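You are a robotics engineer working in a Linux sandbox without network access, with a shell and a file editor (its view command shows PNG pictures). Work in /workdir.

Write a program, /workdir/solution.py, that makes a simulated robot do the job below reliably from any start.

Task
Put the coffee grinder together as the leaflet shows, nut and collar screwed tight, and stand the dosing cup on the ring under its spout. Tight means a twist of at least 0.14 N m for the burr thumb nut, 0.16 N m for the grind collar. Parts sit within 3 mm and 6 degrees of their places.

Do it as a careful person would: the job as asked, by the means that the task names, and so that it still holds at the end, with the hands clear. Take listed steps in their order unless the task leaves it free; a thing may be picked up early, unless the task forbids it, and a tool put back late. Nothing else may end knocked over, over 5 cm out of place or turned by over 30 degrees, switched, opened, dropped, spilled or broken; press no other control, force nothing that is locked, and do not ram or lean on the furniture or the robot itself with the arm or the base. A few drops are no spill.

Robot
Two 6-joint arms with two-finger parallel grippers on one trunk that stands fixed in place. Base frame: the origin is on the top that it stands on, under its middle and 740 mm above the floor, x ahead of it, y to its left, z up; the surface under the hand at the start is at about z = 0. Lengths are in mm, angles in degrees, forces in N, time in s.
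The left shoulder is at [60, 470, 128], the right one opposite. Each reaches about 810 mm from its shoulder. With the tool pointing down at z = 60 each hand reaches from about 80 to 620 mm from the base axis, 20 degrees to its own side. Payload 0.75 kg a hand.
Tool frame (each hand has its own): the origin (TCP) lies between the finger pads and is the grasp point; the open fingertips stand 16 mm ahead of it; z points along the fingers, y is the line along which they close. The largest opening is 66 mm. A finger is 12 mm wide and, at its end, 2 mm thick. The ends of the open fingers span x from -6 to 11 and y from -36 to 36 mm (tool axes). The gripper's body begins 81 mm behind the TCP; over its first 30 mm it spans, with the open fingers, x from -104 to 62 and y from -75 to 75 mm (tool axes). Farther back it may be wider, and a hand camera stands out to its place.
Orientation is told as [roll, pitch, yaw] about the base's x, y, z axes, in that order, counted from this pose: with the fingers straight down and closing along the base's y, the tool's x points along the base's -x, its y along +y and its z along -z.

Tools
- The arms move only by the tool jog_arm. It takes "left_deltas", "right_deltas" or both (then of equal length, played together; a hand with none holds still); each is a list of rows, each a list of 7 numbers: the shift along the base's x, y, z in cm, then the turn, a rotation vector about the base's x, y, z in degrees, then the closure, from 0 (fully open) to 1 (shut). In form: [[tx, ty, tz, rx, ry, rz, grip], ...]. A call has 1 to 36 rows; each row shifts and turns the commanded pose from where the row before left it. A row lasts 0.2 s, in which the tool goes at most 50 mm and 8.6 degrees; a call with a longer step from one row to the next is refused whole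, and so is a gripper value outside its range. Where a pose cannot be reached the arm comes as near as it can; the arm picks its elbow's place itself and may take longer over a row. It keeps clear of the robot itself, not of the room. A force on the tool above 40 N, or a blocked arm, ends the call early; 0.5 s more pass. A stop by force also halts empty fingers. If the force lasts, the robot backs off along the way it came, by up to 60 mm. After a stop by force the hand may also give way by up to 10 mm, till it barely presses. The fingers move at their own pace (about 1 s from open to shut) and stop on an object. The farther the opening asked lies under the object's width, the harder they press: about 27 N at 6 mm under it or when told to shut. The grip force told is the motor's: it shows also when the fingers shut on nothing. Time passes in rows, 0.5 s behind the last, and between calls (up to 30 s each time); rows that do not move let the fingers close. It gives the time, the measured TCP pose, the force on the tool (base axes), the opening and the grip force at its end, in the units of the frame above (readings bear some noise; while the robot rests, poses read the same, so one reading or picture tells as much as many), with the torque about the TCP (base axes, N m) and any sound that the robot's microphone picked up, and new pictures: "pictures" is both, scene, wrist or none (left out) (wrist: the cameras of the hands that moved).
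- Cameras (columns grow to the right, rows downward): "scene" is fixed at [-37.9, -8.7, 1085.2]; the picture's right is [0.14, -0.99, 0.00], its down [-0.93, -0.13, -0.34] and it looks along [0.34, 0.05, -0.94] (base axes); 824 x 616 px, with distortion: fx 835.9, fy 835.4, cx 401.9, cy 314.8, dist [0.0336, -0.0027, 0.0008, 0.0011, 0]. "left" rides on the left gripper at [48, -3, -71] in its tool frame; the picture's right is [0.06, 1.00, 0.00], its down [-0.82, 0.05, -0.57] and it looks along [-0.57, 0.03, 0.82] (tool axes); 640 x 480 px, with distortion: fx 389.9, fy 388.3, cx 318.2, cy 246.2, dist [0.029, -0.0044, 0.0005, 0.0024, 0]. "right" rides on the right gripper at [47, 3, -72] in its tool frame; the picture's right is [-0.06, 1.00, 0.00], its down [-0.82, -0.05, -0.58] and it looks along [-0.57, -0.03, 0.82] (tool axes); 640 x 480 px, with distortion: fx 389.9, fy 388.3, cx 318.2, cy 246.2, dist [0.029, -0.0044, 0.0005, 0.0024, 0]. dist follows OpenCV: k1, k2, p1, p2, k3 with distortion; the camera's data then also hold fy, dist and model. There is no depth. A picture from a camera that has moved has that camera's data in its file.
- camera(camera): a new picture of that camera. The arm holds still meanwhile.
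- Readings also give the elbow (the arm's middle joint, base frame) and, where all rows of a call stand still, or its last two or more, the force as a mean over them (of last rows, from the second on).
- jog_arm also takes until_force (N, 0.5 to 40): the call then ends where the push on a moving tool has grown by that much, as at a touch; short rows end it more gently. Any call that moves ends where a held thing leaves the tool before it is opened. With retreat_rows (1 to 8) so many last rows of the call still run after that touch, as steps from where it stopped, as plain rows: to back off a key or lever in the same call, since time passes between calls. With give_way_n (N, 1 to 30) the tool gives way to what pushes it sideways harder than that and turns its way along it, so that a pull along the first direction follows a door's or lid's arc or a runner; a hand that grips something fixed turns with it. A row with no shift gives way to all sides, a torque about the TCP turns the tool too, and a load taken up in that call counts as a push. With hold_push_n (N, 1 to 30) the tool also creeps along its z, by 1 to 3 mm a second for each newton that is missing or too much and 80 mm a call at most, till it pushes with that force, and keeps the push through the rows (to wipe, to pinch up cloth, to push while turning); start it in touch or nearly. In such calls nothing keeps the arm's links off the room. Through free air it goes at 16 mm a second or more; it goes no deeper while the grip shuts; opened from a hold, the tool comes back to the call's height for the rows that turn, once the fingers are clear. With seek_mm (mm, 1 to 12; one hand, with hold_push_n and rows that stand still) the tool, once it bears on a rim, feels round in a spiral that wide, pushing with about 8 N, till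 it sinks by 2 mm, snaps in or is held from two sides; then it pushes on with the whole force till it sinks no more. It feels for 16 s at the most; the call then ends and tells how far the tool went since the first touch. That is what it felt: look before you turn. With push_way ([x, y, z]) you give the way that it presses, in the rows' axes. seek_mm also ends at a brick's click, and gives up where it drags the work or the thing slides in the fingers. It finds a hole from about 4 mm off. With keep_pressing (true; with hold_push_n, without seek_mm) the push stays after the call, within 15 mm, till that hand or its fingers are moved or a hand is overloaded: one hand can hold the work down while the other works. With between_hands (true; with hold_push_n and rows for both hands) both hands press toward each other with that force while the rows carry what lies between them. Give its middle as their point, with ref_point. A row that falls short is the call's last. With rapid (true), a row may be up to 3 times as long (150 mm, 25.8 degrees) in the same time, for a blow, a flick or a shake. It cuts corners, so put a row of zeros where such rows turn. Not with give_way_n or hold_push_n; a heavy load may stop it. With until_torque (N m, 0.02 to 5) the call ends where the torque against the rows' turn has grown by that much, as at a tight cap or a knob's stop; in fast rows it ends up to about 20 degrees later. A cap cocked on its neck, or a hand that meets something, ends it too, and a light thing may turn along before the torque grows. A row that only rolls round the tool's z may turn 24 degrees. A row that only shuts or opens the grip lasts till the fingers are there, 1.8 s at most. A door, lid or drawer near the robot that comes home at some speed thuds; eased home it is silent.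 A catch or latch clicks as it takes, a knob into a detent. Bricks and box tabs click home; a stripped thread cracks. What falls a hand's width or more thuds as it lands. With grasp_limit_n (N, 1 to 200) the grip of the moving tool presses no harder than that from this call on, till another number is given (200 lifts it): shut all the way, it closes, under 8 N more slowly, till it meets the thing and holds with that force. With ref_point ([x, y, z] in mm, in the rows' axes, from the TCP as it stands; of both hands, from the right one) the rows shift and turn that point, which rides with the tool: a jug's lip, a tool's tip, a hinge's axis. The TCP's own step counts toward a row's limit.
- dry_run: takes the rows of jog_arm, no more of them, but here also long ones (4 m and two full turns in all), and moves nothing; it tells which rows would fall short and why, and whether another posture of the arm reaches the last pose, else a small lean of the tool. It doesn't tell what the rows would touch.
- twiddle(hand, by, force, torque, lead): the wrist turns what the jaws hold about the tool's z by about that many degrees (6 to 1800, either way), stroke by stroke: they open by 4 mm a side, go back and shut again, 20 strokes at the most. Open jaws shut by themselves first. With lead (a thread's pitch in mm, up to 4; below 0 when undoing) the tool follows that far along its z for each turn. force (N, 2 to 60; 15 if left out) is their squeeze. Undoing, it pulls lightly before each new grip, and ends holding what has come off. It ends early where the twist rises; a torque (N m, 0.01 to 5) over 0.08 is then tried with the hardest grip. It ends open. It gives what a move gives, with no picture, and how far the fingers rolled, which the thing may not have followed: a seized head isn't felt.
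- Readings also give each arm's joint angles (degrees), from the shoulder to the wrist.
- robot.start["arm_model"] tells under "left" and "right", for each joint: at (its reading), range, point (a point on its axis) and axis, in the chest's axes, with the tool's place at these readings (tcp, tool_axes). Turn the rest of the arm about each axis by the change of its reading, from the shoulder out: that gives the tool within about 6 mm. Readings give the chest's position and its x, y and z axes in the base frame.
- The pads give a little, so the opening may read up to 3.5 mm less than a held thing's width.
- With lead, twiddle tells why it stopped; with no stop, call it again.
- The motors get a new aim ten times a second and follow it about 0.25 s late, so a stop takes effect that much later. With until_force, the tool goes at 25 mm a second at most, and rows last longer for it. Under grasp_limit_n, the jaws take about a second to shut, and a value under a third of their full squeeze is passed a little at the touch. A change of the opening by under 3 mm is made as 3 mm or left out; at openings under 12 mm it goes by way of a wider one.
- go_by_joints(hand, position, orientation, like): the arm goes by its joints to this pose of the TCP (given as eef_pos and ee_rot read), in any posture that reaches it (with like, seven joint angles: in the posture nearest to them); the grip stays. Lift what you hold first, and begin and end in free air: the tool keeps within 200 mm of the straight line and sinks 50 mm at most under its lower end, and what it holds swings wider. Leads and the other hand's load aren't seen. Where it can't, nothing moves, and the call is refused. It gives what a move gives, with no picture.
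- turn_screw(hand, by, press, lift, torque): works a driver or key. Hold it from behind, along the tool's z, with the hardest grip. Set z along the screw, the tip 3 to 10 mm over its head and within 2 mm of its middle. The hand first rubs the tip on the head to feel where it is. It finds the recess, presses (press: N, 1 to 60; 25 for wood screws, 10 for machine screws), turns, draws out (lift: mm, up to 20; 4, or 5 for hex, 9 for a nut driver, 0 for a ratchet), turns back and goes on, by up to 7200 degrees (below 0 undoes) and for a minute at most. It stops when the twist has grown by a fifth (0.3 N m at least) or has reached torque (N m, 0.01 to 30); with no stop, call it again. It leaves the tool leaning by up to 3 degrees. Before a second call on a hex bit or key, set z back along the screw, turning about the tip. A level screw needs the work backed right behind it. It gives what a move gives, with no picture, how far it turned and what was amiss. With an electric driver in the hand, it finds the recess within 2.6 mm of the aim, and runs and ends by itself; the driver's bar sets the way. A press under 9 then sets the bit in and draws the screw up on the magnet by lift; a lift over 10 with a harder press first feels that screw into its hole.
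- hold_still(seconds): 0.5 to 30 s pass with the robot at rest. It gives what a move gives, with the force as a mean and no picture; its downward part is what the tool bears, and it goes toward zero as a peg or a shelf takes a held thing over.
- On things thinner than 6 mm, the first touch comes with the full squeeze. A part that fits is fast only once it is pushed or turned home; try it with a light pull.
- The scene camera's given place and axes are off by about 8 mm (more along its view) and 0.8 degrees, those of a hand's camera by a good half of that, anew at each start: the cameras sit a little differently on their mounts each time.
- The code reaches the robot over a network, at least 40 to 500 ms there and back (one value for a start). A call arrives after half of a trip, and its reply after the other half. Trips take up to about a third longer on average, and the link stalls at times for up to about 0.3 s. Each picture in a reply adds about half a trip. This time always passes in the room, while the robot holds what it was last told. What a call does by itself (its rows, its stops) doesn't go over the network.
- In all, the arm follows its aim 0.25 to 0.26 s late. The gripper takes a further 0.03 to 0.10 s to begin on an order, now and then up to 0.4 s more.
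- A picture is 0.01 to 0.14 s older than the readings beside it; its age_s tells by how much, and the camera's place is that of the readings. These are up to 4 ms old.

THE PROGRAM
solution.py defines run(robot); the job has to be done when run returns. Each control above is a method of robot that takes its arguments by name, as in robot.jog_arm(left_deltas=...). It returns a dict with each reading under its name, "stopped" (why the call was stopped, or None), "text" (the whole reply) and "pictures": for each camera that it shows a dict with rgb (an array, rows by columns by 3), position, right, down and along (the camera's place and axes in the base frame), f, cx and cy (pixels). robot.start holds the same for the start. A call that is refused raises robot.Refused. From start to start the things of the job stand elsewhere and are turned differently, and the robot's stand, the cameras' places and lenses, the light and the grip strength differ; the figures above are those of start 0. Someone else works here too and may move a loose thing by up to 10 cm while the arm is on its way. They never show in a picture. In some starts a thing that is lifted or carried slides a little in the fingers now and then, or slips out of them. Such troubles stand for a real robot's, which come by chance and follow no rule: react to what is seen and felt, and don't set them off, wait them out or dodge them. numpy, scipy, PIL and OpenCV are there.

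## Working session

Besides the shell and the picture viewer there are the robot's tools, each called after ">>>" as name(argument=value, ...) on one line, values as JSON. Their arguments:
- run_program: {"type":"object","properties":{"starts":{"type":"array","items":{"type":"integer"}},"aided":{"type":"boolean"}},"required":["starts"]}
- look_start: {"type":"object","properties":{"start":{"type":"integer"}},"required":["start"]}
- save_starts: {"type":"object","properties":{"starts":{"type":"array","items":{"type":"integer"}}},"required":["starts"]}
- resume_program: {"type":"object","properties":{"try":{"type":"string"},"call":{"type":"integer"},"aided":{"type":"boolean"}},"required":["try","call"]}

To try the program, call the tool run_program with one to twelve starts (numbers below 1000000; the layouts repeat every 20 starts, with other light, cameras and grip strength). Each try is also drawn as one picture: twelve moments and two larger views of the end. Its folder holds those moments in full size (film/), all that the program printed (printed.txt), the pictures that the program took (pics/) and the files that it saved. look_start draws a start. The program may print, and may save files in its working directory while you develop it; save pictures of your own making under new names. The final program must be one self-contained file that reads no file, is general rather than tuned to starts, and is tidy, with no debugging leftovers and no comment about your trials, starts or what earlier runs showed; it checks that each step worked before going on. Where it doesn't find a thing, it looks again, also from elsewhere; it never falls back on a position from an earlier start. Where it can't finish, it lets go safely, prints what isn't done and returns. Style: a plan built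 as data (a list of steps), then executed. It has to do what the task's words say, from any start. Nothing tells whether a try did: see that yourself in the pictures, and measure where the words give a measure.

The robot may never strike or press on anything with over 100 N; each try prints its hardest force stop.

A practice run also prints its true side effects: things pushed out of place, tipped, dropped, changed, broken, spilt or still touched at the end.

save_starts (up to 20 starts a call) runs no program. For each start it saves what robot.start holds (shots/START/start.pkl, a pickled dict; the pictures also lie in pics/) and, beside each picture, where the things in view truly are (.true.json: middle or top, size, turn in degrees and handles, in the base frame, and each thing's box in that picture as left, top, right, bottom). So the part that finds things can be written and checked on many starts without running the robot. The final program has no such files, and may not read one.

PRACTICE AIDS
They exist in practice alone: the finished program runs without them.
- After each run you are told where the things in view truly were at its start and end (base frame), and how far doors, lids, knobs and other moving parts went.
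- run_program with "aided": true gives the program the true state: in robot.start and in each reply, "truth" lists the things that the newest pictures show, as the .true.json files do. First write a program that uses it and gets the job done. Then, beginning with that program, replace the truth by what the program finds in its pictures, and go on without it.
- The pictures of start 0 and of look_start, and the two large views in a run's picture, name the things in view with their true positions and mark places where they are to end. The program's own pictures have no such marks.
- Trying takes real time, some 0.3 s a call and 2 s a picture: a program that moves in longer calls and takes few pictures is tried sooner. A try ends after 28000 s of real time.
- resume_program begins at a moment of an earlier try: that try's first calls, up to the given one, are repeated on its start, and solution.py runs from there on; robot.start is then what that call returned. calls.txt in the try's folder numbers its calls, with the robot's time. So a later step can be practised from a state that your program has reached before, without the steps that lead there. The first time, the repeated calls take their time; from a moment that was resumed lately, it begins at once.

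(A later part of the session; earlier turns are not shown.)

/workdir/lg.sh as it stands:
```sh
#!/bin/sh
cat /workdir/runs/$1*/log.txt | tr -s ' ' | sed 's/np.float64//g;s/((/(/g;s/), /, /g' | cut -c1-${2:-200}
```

```bash
cd /workdir && cat exp/rec.py exp/run.py exp/lab.py exp/e14.py; for f in 8 9 10 11 12 13; do echo "## e$f"; cat exp/e$f.py; done; cat dev/fd.py dev/cs.py dev/lay.py dev/t0.py dev/v.py
```

```text
import sys, pickle, time, traceback, os
np.set_printoptions(precision=2, suppress=True, linewidth=200)
LOG = open("log.txt", "w")
def note(*a):
    print(*[round(float(x), 2) if isinstance(x, (float, np.floating)) else x for x in a], file=LOG, flush=True)
class Recorder:
    def __init__(s, robot):
        s.robot, s.start, s.Refused, s.t0, s.n, s.file = robot, robot.start, robot.Refused, time.time(), 0, open("log.pkl", "wb")
        pickle.dump(s.start, s.file)
    def __getattr__(s, name):
        def f(**kw):
            t = time.time(); r = getattr(s.robot, name)(**kw); s.n += 1
            q = dict(r); q["pictures"] = {k: dict(v, rgb=None) for k, v in (r.get("pictures") or {}).items()}
            pickle.dump(dict(n=s.n, name=name, kw=kw, r=q, real=time.time() - t), s.file); s.file.flush()
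            return r
        return f
    def save(s): s.file.close()
KIND = {"burr spring": "spring", "cone burr": "cone", "burr thumb nut": "nut", "ring burr": "ring", "grind collar": "collar", "bean hopper": "hopper", "hopper lid": "lid", "dosing cup": "cup"}
KIND = {"burr spring": "spring", "cone burr": "cone", "burr thumb nut": "nut", "ring burr": "ring", "grind collar": "collar", "bean hopper": "hopper", "hopper lid": "lid", "dosing cup": "cup"}
def run(robot):
    rec = Recorder(robot)
    try:
        go(rec)
    except Exception:
        note(traceback.format_exc()); print(traceback.format_exc()[-400:])
    finally:
        note("real", time.time() - rec.t0, "calls", rec.n); rec.save()
GRIP = dict(spring=17, cone=24, nut=8.5, ring=25.5, collar=44, hopper=56, lid=17, cup=46)
WIDE = dict(spring=9.8, cone=18, nut=20, ring=58, collar=57.8, hopper=58, lid=18, cup=54)
def gpose(t): return shift([*t['centre'][:2], 0]) @ turn(Z, t['yaw']) @ shift([0, 29, 0])
def truth(cell, thing):
    c = apply(cell.world.pose(thing.place, cell.joints), thing.shape.centre); T = [t for t in cell.reply.get('truth') or [] if KIND.get(t['name']) == thing.kind]
    if not T: return 'unseen'
    t = min(T, key=lambda t: norm(c - t['centre'])); g = [t for t in (cell.robot.start.get('truth') or []) + cell.reply['truth'] if t['name'] == 'coffee grinder']
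    rel = apply(inv(gpose(g[-1])), t['centre']) if g else c * 0 + 999
    return 'T: est-true %s tilt %s yaw %s inG %s' % ((c - t['centre']).round(1), t['tilt'], t.get('yaw'), rel.round(1) if norm(rel[:2]) < 100 else '')
def park(cell, h):
    arm = cell.arms[h]; arm.travel(arm.rig.joints(tool_pose([230, 440 * SIDE[h], 260], -10 * SIDE[h], 0)))
def setup(rec):
    cell = Cell(rec); W = cell.world
    for t in rec.start['truth']:
        if t['name'] == 'coffee grinder': cell.grinder = Thing('grinder', Grinder()).put(gpose(t), spread(10, .2, .2, 5)); W.things.append(cell.grinder)
        elif t['name'] in KIND: W.things.append(Thing(KIND[t['name']], SHAPES[KIND[t['name']]]).put(shift([*t['centre'][:2], 0]), spread(8, .2, .2, .01)))
        elif t['name'] == 'spring block': W.things.append(Thing('block', Box([0, 0, 8], [75, 22, 8], 1)).put(shift([*t['centre'][:2], 0]) @ turn(Z, t['yaw']), STANDING))
        else: W.things.append(Thing('leaflet', Box([0, 30, 133], [210, 66, 133], 1)).put(shift([*t['centre'][:2], 0]) @ turn(Z, t['yaw']), STANDING))
    for h in SIDE: park(cell, h)
    G = cell.grinder
    for h, arm in cell.arms.items():
        fp = Place(Fingers(0), np.eye(4), spread(.02, .02, .02, .02), h)
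        for w in (66, 20):
            arm.set_opening(w); pic = cell.picture(arm); pic.free[:] = 1; seen, cov = W.expect(pic, fp)
            fit = locate(pic, Fingers(arm.opening), [shift(d * Z) @ seen for d in ((-12, -6, 0, 6, 12) if fp not in W.slots else (0,))], cov, keep=5)
            note(h, 'fingers', fit.support); W.record(pic, fp, fit); W.adjust()
        arm.set_opening(66); target = apply(G.place.pose, 120 * Z)
        for d, yaws, tilts in ((330, (0, 15, -15), (10, 20, 30, 0)), (280, (55, 40), (0, 20, 35)), (280, (-55, -40), (0, 20, 35)), (230, (0, 15), (45, 35)), (200, (0, 20, -20), (-15, 0, 10, 20, 30))):
            qs = viewpoints(arm, target, d, yaws, tilts)
            if not qs: note('no view', d); continue
            arm.travel(qs[0]); fit, = cell.look(arm, G); note(h, 'grinder', fit and (round(fit.support, 2), round(fit.surprise, 1)))
        park(cell, h)
    return cell
def keep(cell, name):
    r, cell.robot = cell.robot, None; pickle.dump(cell, open(name + '.pkl', 'wb')); cell.robot = r; note('KEPT', name, 'call', r.n + getattr(cell, 'n0', 0), 't', cell.reply['t'])
def restore(rec, path, n0=0):
    cell = pickle.load(open('/workdir/runs/' + path + '.pkl', 'rb')); cell.robot = rec; cell.reply = {**cell.reply, **rec.start}; cell.n0 = n0
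    for h, a in cell.arms.items():
        if not hasattr(a, 'anchored'): a.__init__(h, cell); a.closure = 1 - a.opening / 66
    return cell
def pick(cell, thing, arm, tilt, force=200):
    try: return pick1(cell, thing, arm, tilt, force)
    except Trouble as e:
        if str(e) != 'lost': raise
    arm.glide(shift(120 * Z) @ arm.tool); arm.set_opening(66); park(cell, arm.hand); r = cell.call('jog_arm', **{arm.hand + '_deltas': [[0] * 7]}, pictures='both')
    t = min([t for t in r['truth'] if KIND.get(t['name']) == thing.kind and t['centre'][2] < 60], key=lambda t: norm(t['centre'] - thing.place.pose[:3, 3])); note('REFOUND', t)
    thing.put(shift([*t['centre'][:2], 0]), spread(8, .2, .2, .01)); pick1(cell, thing, arm, tilt, force)
def pick1(cell, thing, arm, tilt, force=200):
    W = cell.world; k = thing.kind; opening = min(66, WIDE[k] + 20)
    point = lambda: apply(thing.place.pose, GRIP[k] * Z)
    cost, yaw = best_yaw(arm, point(), tilt, 60, opening, [thing]); note('PICK', k, arm.hand, tilt, yaw - bearing(point() - arm.rig.shoulder))
    arm.set_opening(66)
    for dy, back in ((50, 190), (0, 150)):
        qs = viewpoints(arm, apply(thing.place.pose, thing.shape.centre), back + WIDE[k] / 2, [yaw - bearing(point() - arm.rig.shoulder) + d for d in (dy, -dy, 0)], (tilt, 10, 20))
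        if qs: arm.travel(qs[0]); fit, = cell.look(arm, thing); note('  view', fit and (round(fit.support, 2), round(fit.surprise, 1)), thing.place.pose[:3, 3], truth(cell, thing))
    arm.set_opening(opening)
    up = thing.shape.height - GRIP[k] + 14
    arm.travel(arm.rig.joints(pinch_pose(point() + (up + 20) * Z, yaw, tilt)))
    arm.settle(pinch_pose(point() + up * Z, yaw, tilt), PINCH, 1.5, 3)
    fit, = cell.look(arm, thing); note('  hover', fit and (round(fit.support, 2), round(fit.surprise, 1)), thing.place.pose[:3, 3])
    if not fit: raise Trouble('lost')
    arm.glide(pinch_pose(point(), yaw, tilt), 8); arm.settle(pinch_pose(point(), yaw, tilt), PINCH, .7, 1.)
    fit, = cell.look(arm, thing); note('  at', fit and (round(fit.support, 2), round(fit.surprise, 1)), apply(inv(arm.tool), point()))
    arm.set_opening(0, grasp_limit_n=force); note('  width', arm.opening, arm.reading('gripper_force'))
    held = inv(arm.tool) @ thing.place.pose @ turn(Z, bearing(arm.tool[:3, 1]) - 90 - bearing(thing.place.pose[:3, 0])); held = shift([0, -apply(held, GRIP[k] * Z)[1], 0]) @ held
    thing.put(held, np.array([.6, .25, .7, .6 * DEG, 1 * DEG, 1e-4]), arm.hand)
    arm.glide(shift(60 * Z) @ arm.tool, 10)
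    fit, = cell.look(arm, thing); note('  held', fit and (round(fit.support, 2), round(fit.surprise, 1)), log(inv(held) @ thing.place.pose) / [1, 1, 1, DEG, DEG, DEG], arm.opening, truth(cell, thing))
def carry_pose(thing, foot, yaw):
    "tool pose that stands the held thing upright on foot with the tool's yaw as given"
    held = thing.place.pose; T = inv(held); y = T[:3, 1]
    return shift(foot) @ turn(Z, yaw + 90 - bearing(y)) @ T
def watch(cell, h, target):
    arm = cell.arms[h]
    for d in (260, 300, 340):
        qs = viewpoints(arm, target, d, (0, 15, -15), (45, 35, 25, 15))
        if qs: arm.travel(qs[0]); return True
def state(cell, arm, thing, tag):
    foot = apply(inv(cell.grinder.place.pose) @ arm.tool @ thing.place.pose, 0 * Z)
    note('  ', tag, 'foot', foot, 'F', np.array(arm.reading('force')), 'lag', (arm.aim - arm.q) / DEG, 'w', arm.opening, cell.reply['stopped'])
def bring(cell, thing, arm, tilt, seat, rim, both=True):
    "hover just above rim height over seat (grinder frame)"
    G = cell.grinder; k = thing.kind; at = lambda z: apply(G.place.pose, [*seat[:2], z])
    cost, yaw = best_yaw(arm, at(max(seat[2] + GRIP[k], 155)), tilt, rim - seat[2] + 35, min(66, WIDE[k] + 8), [thing], 1); note('BRING', k, yaw - bearing(at(0) - arm.rig.shoulder))
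    arm.travel(arm.rig.joints(carry_pose(thing, at(max(rim, 165) + 25), yaw)))
    other = cell.arms[opposite(arm.hand)]
    if both: watch(cell, other.hand, at(rim + 10))
    foot = lambda: thing.place.pose[:3, 3]
    arm.glide(carry_pose(thing, at(rim + 7), yaw), 8); arm.settle(carry_pose(thing, at(rim + 7), yaw), foot(), 1.5, 2)
    for a in (arm, other) if both else (arm,):
        old = thing.place.pose; fits = cell.look(a, G, thing)
        note('  look', a.hand, [f and (round(f.support, 2), round(f.surprise, 1), f.count) for f in fits], log(inv(old) @ thing.place.pose) / [1, 1, 1, DEG, DEG, DEG], truth(cell, thing))
    arm.settle(carry_pose(thing, at(rim + 2.5), yaw), foot(), .45, 1.)
    return yaw, at
def lower(cell, thing, arm, yaw, at, heights):
    for z in heights:
        q = arm.rig.joints(carry_pose(thing, at(z), yaw)); arm.play([arm.lead(q, q - arm.q)] * 2, 4); state(cell, arm, thing, z)
def release(cell, thing, arm, seat, up=40):
    k = thing.kind; arm.set_opening(min(66, WIDE[k] + 7))
    thing.put(cell.grinder.place.pose @ shift(seat), spread(1, 3, 2, .01)); thing.fitted = True
    arm.glide(shift(up * Z) @ arm.tool, 8); arm.set_opening(66)
    for a in cell.arms.values():
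        fit, = cell.look(a, thing); note('  placed', a.hand, fit and (round(fit.support, 2), round(fit.surprise, 1)), apply(inv(cell.grinder.place.pose), thing.place.pose[:3, 3]), truth(cell, thing))
def things(cell, kind): return [t for t in cell.world.things if t.kind == kind and not t.fitted]

def tail(cell): return [l for l in cell.reply['text'].split('\n') if not l.startswith(('left', 'right', 'chest', 't:'))]
def seek(cell, thing, arm, width=5, push=8, rows=10, **kw):
    t = cell.reply['t']; arm.play([arm.aim] * rows, hold_push_n=push, seek_mm=width, push_way=[0, 0, -1], **kw); note('  SEEK', cell.reply['t'] - t, tail(cell), [k for k in cell.reply if not k.startswith(('left', 'right', 'chest'))])
    arm.aim, arm.anchored = (arm.q if cell.reply['stopped'] else arm.lead(arm.q, 0)), False; state(cell, arm, thing, 'seek')
def brief(r): return [l for l in r['text'].split('\n') if not l.startswith(('left_', 'right_', 'chest', 't:'))]
def regrip(cell, thing, arm, tilt, height, opening, rise=40, yaw=None):
    point = apply(thing.place.pose, height * Z)
    if yaw is None: cost, yaw = best_yaw(arm, point, tilt, rise, opening, [thing], 1)
    else: yaw += bearing(point - arm.rig.shoulder)
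    arm.set_opening(opening); arm.travel(arm.rig.joints(pinch_pose(point + rise * Z, yaw, tilt)))
    fits = cell.look(arm, cell.grinder, thing); note('  regrip look', [f and (round(f.support, 2), round(f.surprise, 1), f.count) for f in fits], apply(inv(cell.grinder.place.pose), thing.place.pose[:3, 3]), truth(cell, thing))
    point = apply(thing.place.pose, height * Z); point[:2] = cell.grinder.place.pose[:2, 3]
    arm.glide(pinch_pose(point, yaw, tilt), 8); arm.settle(pinch_pose(point, yaw, tilt), PINCH, .7, 1.); return yaw
def tz(arm): return float(np.array(arm.reading('ft_torque')) @ arm.tool[:3, 2])
def where(cell, arm, p=PINCH): return apply(inv(cell.grinder.place.pose) @ arm.tool, p)

def arc(arm, point, yaw0, yaw1, tilt, step=8):
    qs = np.array([arm.rig.joints(pinch_pose(point, y, tilt)) for y in np.linspace(yaw0, yaw1, 1 + max(1, int(np.ceil(abs(yaw1 - yaw0) / step))))])
    return [arm.lead(q, d) for q, d in zip(qs[1:], np.diff(qs, axis=0))]
def pull(cell, arm, rise=8):
    z = arm.tool[2, 3]; q = arm.rig.joints(shift(rise * Z) @ arm.tool); arm.play([arm.lead(q, q - arm.q)] * 3, 4)
    note('  PULL rose', arm.tool[2, 3] - z, where(cell, arm), np.array(arm.reading('mean force')), arm.opening, brief(cell.reply)[1:]); return arm.tool[2, 3] - z
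def toward(arm, pose):
    q = arm.rig.joints(pose); arm.play([arm.lead(q, q - arm.q)] * 3, 4)
SURVEY = [((260,380),-10,-10), ((440,470),-150,0), ((440,470),-70,0), ((370,180),60,0), ((370,180),-15,0), ((370,180),-90,0), ((260,120),-200,0), ((110,240),-30,-10), ((110,240),-80,-10)]
def go(rec):
    cell = Cell(rec)
    def goto(arm, p, yaw, tilt):
        s = SIDE[arm.hand]; arm.travel(arm.rig.joints(tool_pose([p[0], p[1] * s, 320], yaw * s, tilt)))
    for arm in cell.arms.values():
        rest = np.array([-15 * SIDE[arm.hand], -32, 103, 0, 109, 0]) * DEG; arm.anchor(); arm.move([np.r_[arm.q[0], rest[1:]], rest])
    for arm in cell.arms.values():
        for w in (20, 66): arm.set_opening(w); cell.picture(arm)
        for v in SURVEY: goto(arm, *v); cell.picture(arm)
        goto(arm, (230, 440), -10, 0)
## e8
def pull(cell, arm, rise=8):
    z = arm.tool[2, 3]; q = arm.rig.joints(shift(rise * Z) @ arm.tool); arm.play([arm.lead(q, q - arm.q)] * 3, 4)
    note('  PULL rose', arm.tool[2, 3] - z, where(cell, arm), np.array(arm.reading('mean force')), arm.opening, brief(cell.reply)[1:]); return arm.tool[2, 3] - z
def go(rec):
    cell = restore(rec, '015_start0/nuthover', 220); L = cell.arms['left']; G = cell.grinder; R = cell.arms['right']
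    t = [t for t in cell.world.things if t.kind == 'nut'][0]; L.closure = 1
    foot = lambda: t.place.pose[:3, 3]; b = bearing(G.place.pose[:3, 3] - L.rig.shoulder); tilt = between(L.tool[:3, 2], -Z)
    for off in (3, 2, 1.2, 0):
        L.play([L.lead(L.rig.joints(shift(25 * Z) @ L.tool), 0)], 8); L.anchor()
        at = lambda z: apply(G.place.pose, [off, 0, z]); yaw = b + 45
        L.glide(carry_pose(t, at(180), yaw)); cell.look(L, G, t); L.settle(carry_pose(t, at(172), yaw), foot(), .4, 1.)
        state(cell, L, t, 'OFF %s' % off); cell.picture(R); note('  ', truth(cell, t))
        L.play([L.aim] * 10, hold_push_n=5, push_way=[0, 0, -1]); note(brief(cell.reply)[1:]); state(cell, L, t, 'push'); cell.picture(R); note('  ', truth(cell, t))
        T = L.tool; c = apply(T @ t.place.pose, 0 * Z); qs = np.array([L.rig.joints(shift(c) @ turn(Z, -a) @ shift(-c) @ T) for a in np.linspace(0, 90, 13)])
        L.aim = L.lead(qs[0], -L.rig.joints(shift(Z) @ T) + qs[0])
        L.play([L.lead(q, d) for q, d in zip(qs[1:], np.diff(qs, axis=0))], hold_push_n=4, push_way=[0, 0, -1]); note(brief(cell.reply)[1:], tz(L)); state(cell, L, t, 'turned'); cell.picture(R); note('  ', truth(cell, t))
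        L.aim = L.lead(L.q, -L.rig.joints(shift(Z) @ L.tool) + L.q)
        rose = pull(cell, L, 12); cell.picture(R); note('  ', truth(cell, t))
        if rose < 3: break
    keep(cell, 'caught'); L.set_opening(30); t.put(G.place.pose @ shift(168 * Z), spread(1, 1, 1, .01))
    L.play([L.lead(L.rig.joints(shift(40 * Z) @ L.tool), 0)], 8); L.anchor(); yaw0 = regrip(cell, t, L, 30, 8, 30, yaw=55); total = 90; keep(cell, 'tilted')
< truncated lines 190-217 >
...):
    cell = restore(rec, '017_start0/grip', 458); L = cell.arms['left']; G = cell.grinder; R = cell.arms['right']
    R.aim = R.lead(R.q, 0); R.anchored = False; R.set_opening(30); R.play([R.lead(R.rig.joints(shift(50 * Z) @ R.tool), 0)], 10); R.set_opening(66)
    t = [t for t in cell.world.things if t.kind == 'nut'][0]; t.put(G.place.pose @ shift(161 * Z), spread(1, 1, 1, .01)); t.fitted = True
    park(cell, 'right'); keep(cell, 'nut')
    t = things(cell, 'ring')[0]; pick(cell, t, L, 20); seat = 138.8 * Z
    yaw, at = bring(cell, t, L, 20, seat, 176); keep(cell, 'ringhover'); foot = lambda: t.place.pose[:3, 3]
    L.glide(carry_pose(t, at(151), yaw), 5); cell.look(L, G, t); L.settle(carry_pose(t, at(148.5), yaw), foot(), .5, 1); state(cell, L, t, 'over'); cell.picture(R); note(truth(cell, t))
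    seek(cell, t, L, 4, 4); cell.picture(R); note(truth(cell, t))
    release(cell, t, L, seat); park(cell, 'left'); keep(cell, 'ring')
    t = things(cell, 'collar')[0]; pick(cell, t, R, 0); seat = 143 * Z
    yaw, at = bring(cell, t, R, 0, seat, 172); keep(cell, 'collarhover')
    R.glide(carry_pose(t, at(151), yaw), 5); cell.look(R, G, t); R.settle(carry_pose(t, at(148.5), yaw), foot(), .5, 1); state(cell, R, t, 'over'); cell.picture(L); note(truth(cell, t))
    for z in (146, 143, 140, 137):
        toward(R, carry_pose(t, at(z), yaw)); state(cell, R, t, z); cell.picture(L); note(truth(cell, t))
    keep(cell, 'collaron')
## e11
def go(rec):
    cell = restore(rec, '021_start0/ring', 500); L = cell.arms['left']; G = cell.grinder; R = cell.arms['right']
    t = things(cell, 'collar')[0]; pick(cell, t, R, 15); seat = 143 * Z; foot = lambda: t.place.pose[:3, 3]
    yaw, at = bring(cell, t, R, 15, seat, 176); keep(cell, 'collarhover'); yaw += 50
    R.glide(carry_pose(t, at(180), yaw)); R.settle(carry_pose(t, at(179), yaw), foot(), .8, 1.5)
    R.glide(carry_pose(t, at(151), yaw), 5); R.settle(carry_pose(t, at(148.5), yaw), foot(), .5, 1); state(cell, R, t, 'over'); cell.picture(L); note(truth(cell, t))
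    for z in (146, 143, 140, 137, 134):
        toward(R, carry_pose(t, at(z), yaw)); state(cell, R, t, z); cell.picture(L); note(truth(cell, t))
        if where(cell, R, foot())[2] > z + 4: break
    keep(cell, 'collaron'); z = where(cell, R, foot())[2]
    for k in range(4):
        qs = np.array([R.rig.joints(carry_pose(t, at(z - 4), yaw - a)) for a in np.linspace(0, 30, 5)]); yaw -= 30
        R.play([R.lead(q, d) for q, d in zip(qs[1:], np.diff(qs, axis=0))]); state(cell, R, t, 'turn %.2f' % tz(R)); cell.picture(L); note(truth(cell, t), brief(cell.reply)[1:])
    keep(cell, 'collarturned'); pull(cell, R, 10); cell.picture(L); note(truth(cell, t))
## e12
def go(rec):
    cell = restore(rec, '022_start0/collarturned', 541); L = cell.arms['left']; G = cell.grinder; R = cell.arms['right']
    t = things(cell, 'collar')[0]; R.set_opening(66); t.put(G.place.pose @ shift(141 * Z), spread(.5, 1, .5, .01)); R.glide(shift(25 * Z) @ R.tool, 8)
    yaw0 = regrip(cell, t, R, 0, 44, 66, rise=18, yaw=140); total = 120; z = 141 + 44; tight = 0
    for k in range(14):
        point = apply(G.place.pose, z * Z)
        if k: R.set_opening(66); R.play(arc(R, point, yaw0 - 280, yaw0, 0)); miss = where(cell, R); R.settle(pinch_pose(point, yaw0, 0), PINCH, .9, 1.3)
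        else: miss = 0
        R.set_opening(0, grasp_limit_n=15); out = []; z0 = where(cell, R)[2]
        for y in range(0, 280, 40):
            R.play(arc(R, apply(G.place.pose, where(cell, R)[2] * Z), yaw0 - y, yaw0 - y - 40, 0)); out.append(tz(R)); total += 40
            if abs(out[-1]) > .2: tight += 1; cell.picture(L); note('  ', out[-1], where(cell, R), truth(cell, t), brief(cell.reply))
            if tight == 3: break
        note(k, total, 'back', miss, 'tz', np.array(out), where(cell, R), R.opening, R.reading('gripper_force'), np.array(R.reading('force'))); z += where(cell, R)[2] - z0
        cell.picture(L); note('  ', truth(cell, t), [(x['centre'], x['yaw']) for x in cell.reply['truth'] if 'coffee' in x['name'] or 'ring burr' in x['name']])
        if tight == 3: break
        keep(cell, 'stroke%d' % k)
    keep(cell, 'tight')
## e13
def go(rec):
    cell = restore(rec, '022_start0/collarturned', 541); L = cell.arms['left']; G = cell.grinder; R = cell.arms['right']
    t = things(cell, 'collar')[0]; R.set_opening(66); t.put(G.place.pose @ shift(141 * Z), spread(.5, 1, .5, .01)); R.glide(shift(25 * Z) @ R.tool, 8); park(cell, 'right'); park(cell, 'left')
    yaw0 = regrip(cell, t, L, 30, 44.5, 66, rise=18, yaw=55); watch(cell, 'right', apply(G.place.pose, 160 * Z)); total = 120; tight = 0
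    for k in range(11):
        point = apply(G.place.pose, (141.5 + 44.5 - total / 240) * Z)
        if k: L.set_opening(66); L.play(arc(L, point, yaw0 - 110, yaw0, 30)); miss = where(cell, L); L.settle(pinch_pose(point, yaw0, 30), PINCH, .9, 1.3)
        else: miss = 0
        L.set_opening(0, grasp_limit_n=13 if k % 2 else 20); out = [tz(L)]; lag = []; mz = []; far = 0
        for y in range(0, 110, 10):
            L.play(arc(L, point, yaw0 - y, yaw0 - y - 10, 30, 5)); out.append(tz(L)); total += 10; lag.append((L.aim - L.q)[5] / DEG); mz.append(L.reading('ft_torque')[2]); far = max(far, norm(where(cell, L)[:2]))
            if out[-1] < -.45: tight = 1; break
        note(k, total, 'back', miss, 'far', far, where(cell, L), L.opening); note('   tz', np.array(out)); note('   mz', np.array(mz)); note('   lag', np.array(lag))
        cell.picture(R); note('  ', truth(cell, t), [(x['centre'], x['yaw']) for x in cell.reply['truth'] if 'coffee' in x['name']])
        if tight: break
    L.set_opening(66); L.glide(shift(30 * Z) @ L.tool, 8); t.put(G.place.pose @ shift(137 * Z), spread(.5, 1, .5, .01)); t.fitted = True; park(cell, 'left'); keep(cell, 'tight')
    for kind, tilt, z, rim in (('hopper', 25, 176.5, 189), ('lid', 30, 237.5, 245)):
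        t = things(cell, kind)[0]; pick(cell, t, R, tilt, 15); seat = z * Z; foot = lambda: t.place.pose[:3, 3]
        yaw, at = bring(cell, t, R, tilt, seat, rim); keep(cell, kind + 'hover')
        for h in (rim - 3, rim - 7, z - 3, z - 6):
            toward(R, carry_pose(t, at(h), yaw)); state(cell, R, t, h); cell.picture(L); note(truth(cell, t))
        release(cell, t, R, seat); park(cell, 'left'); keep(cell, kind)
from cs import *
import lib
V=len(sys.argv)>1
lib.note=(lambda *a:print(*[round(float(x),2) if isinstance(x,(float,np.floating)) else x for x in a])) if V else lambda *a:None
def one(run):
    W,pics=survey(run);L=layout(int(run.split('start')[1]));out=[];t0=time.time()
    for th in W.things.values():
        t=time.time();ok=find(W,pics,th)
        if V:print(th.name,ok,round(time.time()-t,1))
    for th in W.things.values():
        k=[t for t in L if t['kind']==KD(th)]
        if not th.place:out.append(th.name+' MISSING');continue
        P=th.place.pose;c=apply(P,[0,-29,0] if th.name=='grinder' else [0,0,0])
        if th.name=='leaflet':c=c+96.5*unit(P[:3,0]*(1,1,0))
        t=min(k,key=lambda t:norm(c[:2]-t['centre'][:2]));e='%.0f'%norm(c[:2]-t['centre'][:2])
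        if not th.width:e+='/%.0f'%((bearing(P[:3,0])-t['yaw']-90*(th.name=='leaflet')+(90 if KD(th)=='block' else 180))%(180 if KD(th)=='block' else 360)-(90 if KD(th)=='block' else 180))
        out.append(KD(th)[:3]+' '+e)
    pickle.dump(W,open('/workdir/dev/W%s.pkl'%run[-2:],'wb'))
    return '%s %.0fs '%(run[-2:],time.time()-t0)+' '.join(out)
runs=sorted(glob.glob('/workdir/runs/02[56]_start'+(sys.argv[1] if V else '*')),key=lambda r:r[-2:])
if V:print(one(runs[0]))
else:
    from multiprocessing import Pool
    for l in Pool(2).imap(one,runs):print(l,flush=True)
from t0 import *
from lay import *
def survey(run):
    s,C=loadlog(run);W=World();pics=[]
    for h in SIDE:
        R=[c['r'] for c in C if h in c['r']['pictures']];fp=Place(Fingers(0),np.eye(4),spread(.02,.02,.02,.02),h)
        for r in R[1::-1]:
            pic=Picture(r['pictures'][h],h,{k:readq(r,k) for k in SIDE});seen,cov=W.expect(pic,fp)
            fit=locate(pic,Fingers(r[h+'_width']),[shift(d*Z)@seen for d in ((-12,-6,0,6,12) if fp not in W.slots else (0,))],cov,keep=5)
            if fit.support<.6:print('  fingers',h,fit.support)
            W.record(pic,fp,fit);W.adjust()
        pics+=[picof(W,r,h) for r in R[2:]]
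    return W,pics
if __name__=='__main__':
  print([len(layout(i)) for i in range(20)]);S={}
  for run in sorted(glob.glob('/workdir/runs/02[56]_*')):
    W,pics=survey(run);L=layout(int(run.split('start')[1]))
    for t in L:
        if t['kind']=='grinder':W.things.append(Thing('grinder',Grinder()).put(gpose(t),spread(1,.2,.2,1)))
        elif t['kind'] in SHAPES:W.things.append(Thing(t['kind'],SHAPES[t['kind']]).put(shift([*t['centre'][:2],0]),spread(.5,.2,.2,.01)))
    G=W.things[0];out=[]
    for p in sorted(pics,key=lambda p:-p.usable(imaged(p,T:=W.expect(p,G.place)[0],visible_edges(G.shape,T,[]))[0]).sum()):
        f=W.sight(p,G,.55);W.adjust(2)
        if f:out.append(round(f.support,2))
    print(run[-2:],np.array(out))
    for p in pics:
        t=p.tone[::4,::4][p.free[::4,::4]>0];g=t[t[:,1]>np.percentile(t[:,1],80)];t0=np.median(t[t[:,1]>.7*np.median(g[:,1])],0);S.setdefault('table',[]).append(t0[None]);S.setdefault('tablevar',[]).append(t[t[:,1]>.5*t0[1]][::40]-t0)
        for th in W.things+L:
            if isinstance(th,dict):
                if th['kind'] not in('block','leaflet'):continue
                k=th['kind'];u=np.random.rand(30,2)*1.8-.9
                P=apply(inv(W.camera(p))@shift([*th['centre'][:2],0])@turn(Z,th['yaw']),np.c_[u*(75,22),0*u[:,0]+16] if k=='block' else np.c_[u[:,0]*210,-29.5+67*u[:,1],132.5*(1+u[:,1])]);uv=p.project(P)
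                S.setdefault(k,[]).append(p.read(p.tone,uv[p.usable(uv)&(P[:,2]>0)])-t0);continue
            T,cov=W.expect(p,th.place);k=th.kind
            if k=='grinder':P=apply(T,np.array(list(product((-45,45),(-40,60),(30,60,100)))))
            else:
                f=locate(p,th.shape,[T],cov,W.blockers(p,th))
                if not f or not p.usable(p.project(apply(T,thing_points(th.shape)))).all():continue
                S.setdefault(k+'_s',[]).append(np.array([[f.support,f.count,f.surprise]]))
                if f.support<.45:continue
                P=apply(f.pose,th.shape.centre+.7*(thing_points(th.shape)[::3]-th.shape.centre))
            uv=p.project(P);S.setdefault(k,[]).append(p.read(p.tone,uv[p.usable(uv)&(P[:,2]>0)])-t0)
  S={k:np.vstack(v) for k,v in S.items()};pickle.dump(S,open('cs.pkl','wb'))
  for k,v in sorted(S.items()):print('%-10s'%k,len(v),*np.percentile(v,[5,25,50,75,95],axis=0).T)
import json,glob
KIND = {"burr spring": "spring", "cone burr": "cone", "burr thumb nut": "nut", "ring burr": "ring", "grind collar": "collar", "bean hopper": "hopper", "hopper lid": "lid", "dosing cup": "cup","coffee grinder":"grinder","spring block":"block","grinder leaflet":"leaflet"}
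def layout(i):
    out={}
    for f in glob.glob(f'/workdir/shots/{i%20}/pics/*.true.json'):
        for t in json.load(open(f))['things']: out[(t['name'],*t['centre'])]=dict(t,kind=KIND[t['name']])
    try:
        for t in json.load(open(f'/workdir/shots/{i%20}/more.json')): out.setdefault((t['name'],*t['centre']),dict(t,kind=KIND[t['name']]))
    except FileNotFoundError: pass
    keep=[]
    for t in out.values():
        if not any(k['name']==t['name'] and sum(abs(a-b) for a,b in zip(k['centre'],t['centre']))<5 for k in keep): keep.append(t)
    return sorted(keep,key=lambda t:(t['kind']!='grinder',list(KIND.values()).index(t['kind'])))
def KD(th): return 'block' if 'block' in th.name else 'nut' if 'nut' in th.name else th.name.split()[0]
import sys,pickle,time;sys.path.insert(0,'/workdir/dev')
from lib import *
from mont import mont
np.set_printoptions(precision=2,suppress=True,linewidth=190)
def readq(r,h):
    T=frame(Rotation.from_euler('xyz',r[h+'_ee_rot'],degrees=True).as_matrix()@np.diag([-1.,1,-1]),np.array(r[h+'_eef_pos'])-[60,470*SIDE[h],127.9]);return posture(T)
def show(pic,shape,pose,others=(),size=380,whole=False,im=None):
    L=visible_edges(shape,pose,others);uv=imaged(pic,pose,L)[0]
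    if whole or not len(uv):c=np.array([320,240]);w=640
    else:c=(uv.max(0)+uv.min(0))/2;w=min(max((uv.max(0)-uv.min(0)).max()*1.25,40),640)
    k=size/w;M=np.array([[-k,0,size/2+k*c[0]],[0,-k,size/2+k*c[1]]])
    im=cv2.warpAffine((255*(pic.rgb[...,::-1]/255.)**.7).astype(np.uint8),M,(size,size),flags=cv2.INTER_CUBIC)
    for u,ok in zip(uv@M[:,:2].T+M[:,2],pic.usable(uv)):cv2.circle(im,tuple(np.rint(u*8).astype(int).tolist()),7,(255,0,255) if ok else (0,200,255),-1,cv2.LINE_AA,3)
    return im
def gpose(t): return shift([*t['centre'][:2],0])@turn(Z,t['yaw'])@shift([0,29,0])
def loadlog(run):
    s,C=pickle.load(open(run+'/log.pkl','rb'))
    last=s
    for c in C:
        c['r']=last={**last,'truth':None,**c['r']}
        for p in c['r']['pictures'].values():p['rgb']=cv2.imdecode(p['rgb'],1)
    return s,C
def picof(W,r,h):
    pic=Picture(r['pictures'][h],h,{k:readq(r,k) for k in SIDE})
    for hull in Fingers(r[h+'_width']).hulls():pic.hide(pic.free,apply(inv(W.rigs[h].mount),hull),4)
    return pic
import glob,os
def loadlog(run,n0=0):
    if not os.path.isdir(run): run=sorted(glob.glob('/workdir/runs/'+run+'*'))[0]
    f=open(run+'/log.pkl','rb');s=pickle.load(f)
    if isinstance(s,tuple):
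        s,C=s
        for c in C:
            for p in c['r']['pictures'].values():p['rgb']=cv2.imdecode(p['rgb'],1)
    else:
        C=[]
        while True:
            try:C.append(pickle.load(f))
            except Exception:break
        for h in SIDE:
            files=sorted(glob.glob(run+'/pics/*_%s.png'%h),key=lambda f:int(os.path.basename(f).split('_')[0]));P=[c['r']['pictures'][h] for c in C if h in c['r']['pictures']]
            for p,f in zip(P[::-1],files[::-1]):p['file']=f
        for c in C:c['r']['pictures']={h:Lazy(p) for h,p in c['r']['pictures'].items()}
    last=s
    for c in C:c['r']=last={**last,'truth':None,**c['r']}
    return s,C
class Lazy(dict):
    def __getitem__(s,k):return cv2.imread(s['file'])[...,::-1].copy() if k=='rgb' else dict.__getitem__(s,k)
"v.py run idx... : montage of the pictures of a run (rotated upright), by picture index"
from t0 import *
import glob
run=glob.glob('/workdir/runs/'+sys.argv[1]+'*')[0];s,C=loadlog(run);P=[(i+1,h,p) for i,c in enumerate(C) for h,p in c['r']['pictures'].items()]
if len(sys.argv)==2: print([(k,i,h[0]) for k,(i,h,p) in enumerate(P)])
else:
    z=float(sys.argv[2]);idx=[int(a) for a in sys.argv[3:]];ims=[]
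    for k in idx:
        im=P[k][2]['rgb'][::-1,::-1,::-1];H,W=im.shape[:2];w,h=int(W/z/2),int(H/z/2);cy=H//2+(30 if z>1.2 else 0);im=im[cy-h:cy+h,W//2-w:W//2+w]
        ims.append(cv2.resize((255*(im/255.)**.75).astype(np.uint8),(512,384),interpolation=cv2.INTER_CUBIC))
    mont(ims,3,'/workdir/pics/a.png',labels=['%d c%d %s'%(k,P[k][0],P[k][1]) for k in idx])
```

View /workdir/start0/pics/000_scene.png

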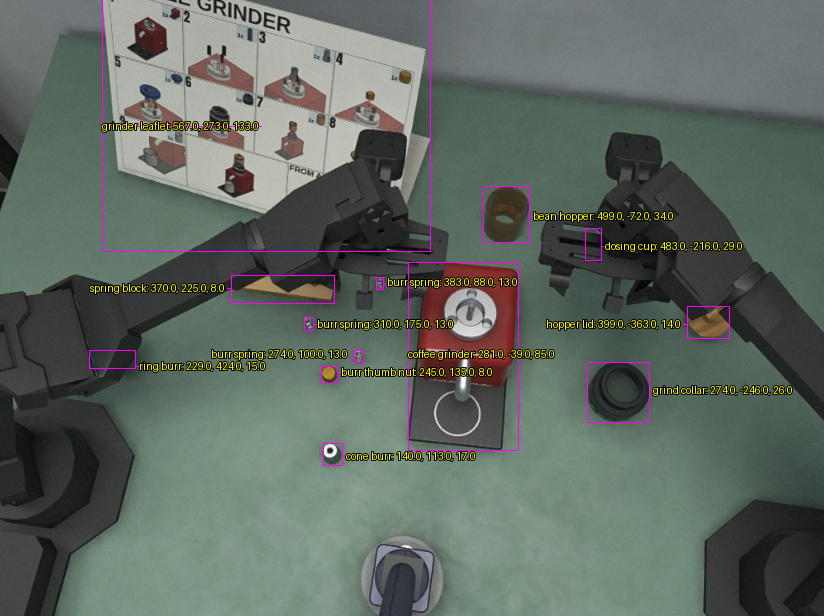

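```bash
cd /workdir && ls runs; cat exp/e7.py; ./lg.sh 017 260 | tail -42
```

```text
002_start0
003_start0
003_start1
004_start0
004_start4
004_start8
005_start8
006_start8
007_start0
007_start1
007_start2
008_start0
009_start0
010_start0
011_start0
012_start0
013_start0
014_start0
015_start0
016_start0
017_start0
018_start0
019_start0
020_start0
021_start0
022_start0
023_start0
024_start0
025_start20
025_start21
025_start22
025_start23
025_start25
025_start26
025_start28
025_start29
026_start24
026_start27
026_start30
026_start31
026_start32
026_start33
026_start34
026_start35
026_start36
026_start37
026_start38
026_start39
def go(rec):
    cell = restore(rec, '016_start0/half', 380); L = cell.arms['left']; G = cell.grinder; R = cell.arms['right']
    t = [t for t in cell.world.things if t.kind == 'nut'][0]; t.put(G.place.pose @ shift(161.3 * Z), spread(1, 1, 1, .01))
    R.set_opening(40); R.play([R.lead(R.rig.joints(shift(50 * Z) @ R.tool), 0)], 10); R.anchor(); note(brief(cell.reply), (R.aim - R.q) / DEG)
    yaw = regrip(cell, t, R, 0, 7.5, 30, yaw=140); point = apply(G.place.pose, 168.8 * Z)
    R.set_opening(0, grasp_limit_n=200); note(where(cell, R), R.opening, (R.aim - R.q) / DEG, tz(R)); keep(cell, 'grip')
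    for i in range(60):
        step = 10 if i < 3 else 3
        a = arc(R, point, yaw, yaw - step, 0); yaw -= step
        R.play(a + a[-1:] * 2); lag = (R.aim - R.q) / DEG
        note(i, R.q[5] / DEG, 'tz', tz(R), 'lag', lag, where(cell, R), R.opening, np.array(R.reading('mean force')), brief(cell.reply)[1:])
        if lag[5] > 1.5 or i % 8 == 0: cell.picture(L); note('   ', truth(cell, t))
        if R.opening < 18 or norm(where(cell, R)[:2]) > 2.5: break
24 -44.01 tz -0.15 lag [-0.1 -0.28 -0.73 -0.1 -0.07 0.92] [ 0.67 -0.09 168.7 ] 18.9 [ -7.16 -11.33 -0.05] []
 T: est-true [0.8 0.3 1. ] tilt 0 yaw -162.0 inG [ -0. -1. 168.]
25 -40.56 tz -0.12 lag [-0.17 -0.36 -0.51 -0.11 -0.18 0.46] [ -0.01 -0.43 169.1 ] 18.9 [-3.94 -5.63 2.25] []
26 -37.8 tz -0.11 lag [-0.14 -0.4 -0.45 -0.18 -0.21 0.68] [ -0.09 -0.38 169.1 ] 18.9 [ -8.12 -13.49 -0.17] []
27 -34.87 tz -0.13 lag [-0.18 -0.3 -0.64 -0.15 0.07 0.74] [ -0.5 -0.39 169. ] 18.9 [-1.27 -0.15 6.84] []
28 -32.05 tz -0.17 lag [-0.1 -0.28 -0.67 -0.35 0.11 0.9 ] [ -0.53 -0.37 169.01] 18.9 [-2.54 -3.1 3.02] []
29 -29.35 tz -0.22 lag [-0.12 -0.34 -0.61 -0.27 0.08 1.19] [ -0.6 -0.19 168.8 ] 18.9 [-5.67 -8.28 0.35] []
30 -26.14 tz -0.2 lag [-0.15 -0.41 -0.48 -0.19 -0.02 0.96] [ -0.68 -0.15 168.8 ] 18.9 [ -7.48 -12.02 -0.13] []
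31 -23.27 tz -0.22 lag [-0.13 -0.4 -0.52 -0.27 0.1 1.07] [ -1.02 -0.09 168.7 ] 18.9 [-2.29 -2.21 3.31] []
32 -20.02 tz -0.16 lag [-0.11 -0.58 -0.21 -0.25 -0.22 0.81] [ -0.79 0.12 168.8 ] 19.2 [-5.96 -8.78 3.18] []
 T: est-true [0.8 0.3 1. ] tilt 0 yaw -163.0 inG [ -0. -1. 168.]
33 -17.31 tz -0.17 lag [-0.13 -0.5 -0.38 -0.22 0.01 1.08] [ -1.04 0.21 168.6 ] 19.2 [ 3.77 8.56 12.07] []
34 -13.96 tz -0.15 lag [-0.09 -0.51 -0.36 -0.26 0. 0.71] [ -0.98 0.33 168.6 ] 19.2 [-2.45 -2.94 2.32] []
35 -10.86 tz -0.16 lag [-0.1 -0.56 -0.24 -0.28 -0.06 0.6 ] [ -1.24 0.29 168.8 ] 18.9 [-2.09 -1.93 2.74] []
36 -8.03 tz -0.17 lag [-0.17 -0.53 -0.29 -0.1 0. 0.75] [ -1.27 0.39 168.78] 18.9 [-3.47 -3.54 1.5 ] []
37 -5.19 tz -0.07 lag [-0.12 -0.53 -0.28 -0.22 0. 0.89] [ -1.24 0.43 168.79] 18.9 [-4.9 -6.23 0.3 ] []
38 -2.02 tz -0.19 lag [-0.1 -0.56 -0.3 -0.23 0.05 0.7 ] [ -1.31 0.58 168.49] 18.9 [-3.4 -4.32 1.68] []
39 0.89 tz -0.2 lag [-0.13 -0.58 -0.27 -0.13 0.06 0.78] [ -1.37 0.77 168.38] 18.9 [-3.82 -6.23 1.9 ] []
40 3.19 tz -0.2 lag [-0.13 -2.52 -0.03 -0.11 0.15 1.46] [ -1.39 0.91 168.37] 18.9 [ 6.57 13.55 4.54] []
 T: est-true [0.8 0.3 1. ] tilt 0 yaw -164.0 inG [ -0. -1. 168.]
41 6.46 tz -0.2 lag [-0.13 -2.57 0.04 -0.1 0.01 1.17] [ -1.17 0.85 168.37] 18.9 [ 0.09 1.07 -1.91] []
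42 9.75 tz -0.17 lag [-0.13 -2.49 -0.07 -0.07 0.04 0.87] [ -0.88 0.7 168.47] 18.9 [ 2.14 3.64 -0.12] []
43 13.05 tz -0.14 lag [-0.15 -2.54 0.06 -0.06 -0.15 0.55] [ -0.78 0.45 168.67] 19.2 [-2.32 -2.52 -5.86] []
44 16.14 tz -0.19 lag [-0.15 -2.2 -0.52 -0.05 0.4 0.44] [ -0.65 0.47 168.66] 19.2 [4.56 7.55 1.02] []
45 18.81 tz -0.17 lag [-0.14 -2.16 -0.57 -0.03 0.32 0.75] [ -0.14 0.34 168.76] 18.9 [-1.02 -0.52 -2.28] []
46 21.91 tz -0.13 lag [-0.15 -2.19 -0.5 -0.02 0.18 0.64] [ 0.05 0.12 168.86] 18.9 [-1.32 -1.11 -2.76] []
47 24.7 tz -0.1 lag [-0.17 -2.27 -0.34 -0.01 0.01 0.83] [ 0.04 0.02 168.96] 18.9 [-1.14 -1.4 -3.23] []
48 27.83 tz -0.14 lag [-0.1 -2.26 -0.36 -0.18 0. 0.68] [ 0.08 -0.11 168.98] 18.9 [ 5.68 11.32 1.58] []
 T: est-true [0.8 0.3 1. ] tilt 0 yaw -164.0 inG [ -0. -1. 168.]
49 30.71 tz -0.16 lag [-0.21 -2.28 -0.3 0.09 -0.05 0.79] [ 0.1 -0.04 169.05] 18.9 [4.97 9.47 0.42] []
50 33.44 tz -0.18 lag [-0.15 -2.29 -0.29 -0.07 -0.04 1.04] [ 0.04 -0.03 169.07] 18.9 [ 6.29 12.32 1.75] []
51 36.52 tz -0.24 lag [-0.25 -2.22 -0.38 0.19 0.07 0.95] [ 0.02 0.06 169.13] 18.9 [3.29 5.81 0.43] []
52 39.33 tz -0.21 lag [-0.17 -2.21 -0.35 0.04 0.06 1.12] [ 0.06 0.18 169.35] 18.9 [4.7 8.55 0.16] []
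53 42.28 tz -0.19 lag [-0.13 -2.26 -0.28 -0.03 -0.01 1.16] [ 0.12 0.31 169.36] 19.2 [ 4.21 7.59 -0.05] []
54 45.48 tz -0.17 lag [-0.14 -2.2 -0.34 -0.02 0.03 0.95] [ 0.14 0.16 169.56] 19.2 [-2.86 -4.41 -4.19] []
55 48.52 tz -0.11 lag [-0.09 -2.25 -0.28 -0.08 -0.01 0.9 ] [ 0.19 0.41 169.47] 18.9 [4.64 8.64 0.89] []
56 51.7 tz -0.13 lag [-0.2 -2.28 -0.21 0.23 -0.04 0.71] [ 0.18 0.64 169.52] 18.9 [ 0.02 0.22 -2.77] []
 T: est-true [0.8 0.3 1. ] tilt 0 yaw -165.0 inG [ -0. -1. 168.]
57 54.39 tz -0.14 lag [-0.09 -2.31 -0.14 0.03 -0.08 1. ] [ 0.22 0.89 169.65] 18.9 [4.39 8.65 0.4 ] []
58 57.71 tz -0.2 lag [-0.13 -2.35 -0.04 0.13 -0.19 0.68] [ 0.27 0.88 169.74] 18.9 [0.37 0.17 0.03] []
59 60.4 tz -0.18 lag [-0.13 -2.35 -0.02 0.08 -0.22 0.97] [ 0.22 0.67 169.85] 18.9 [ 0.34 0.1 -0.79] []
real 181.11 calls 78
```

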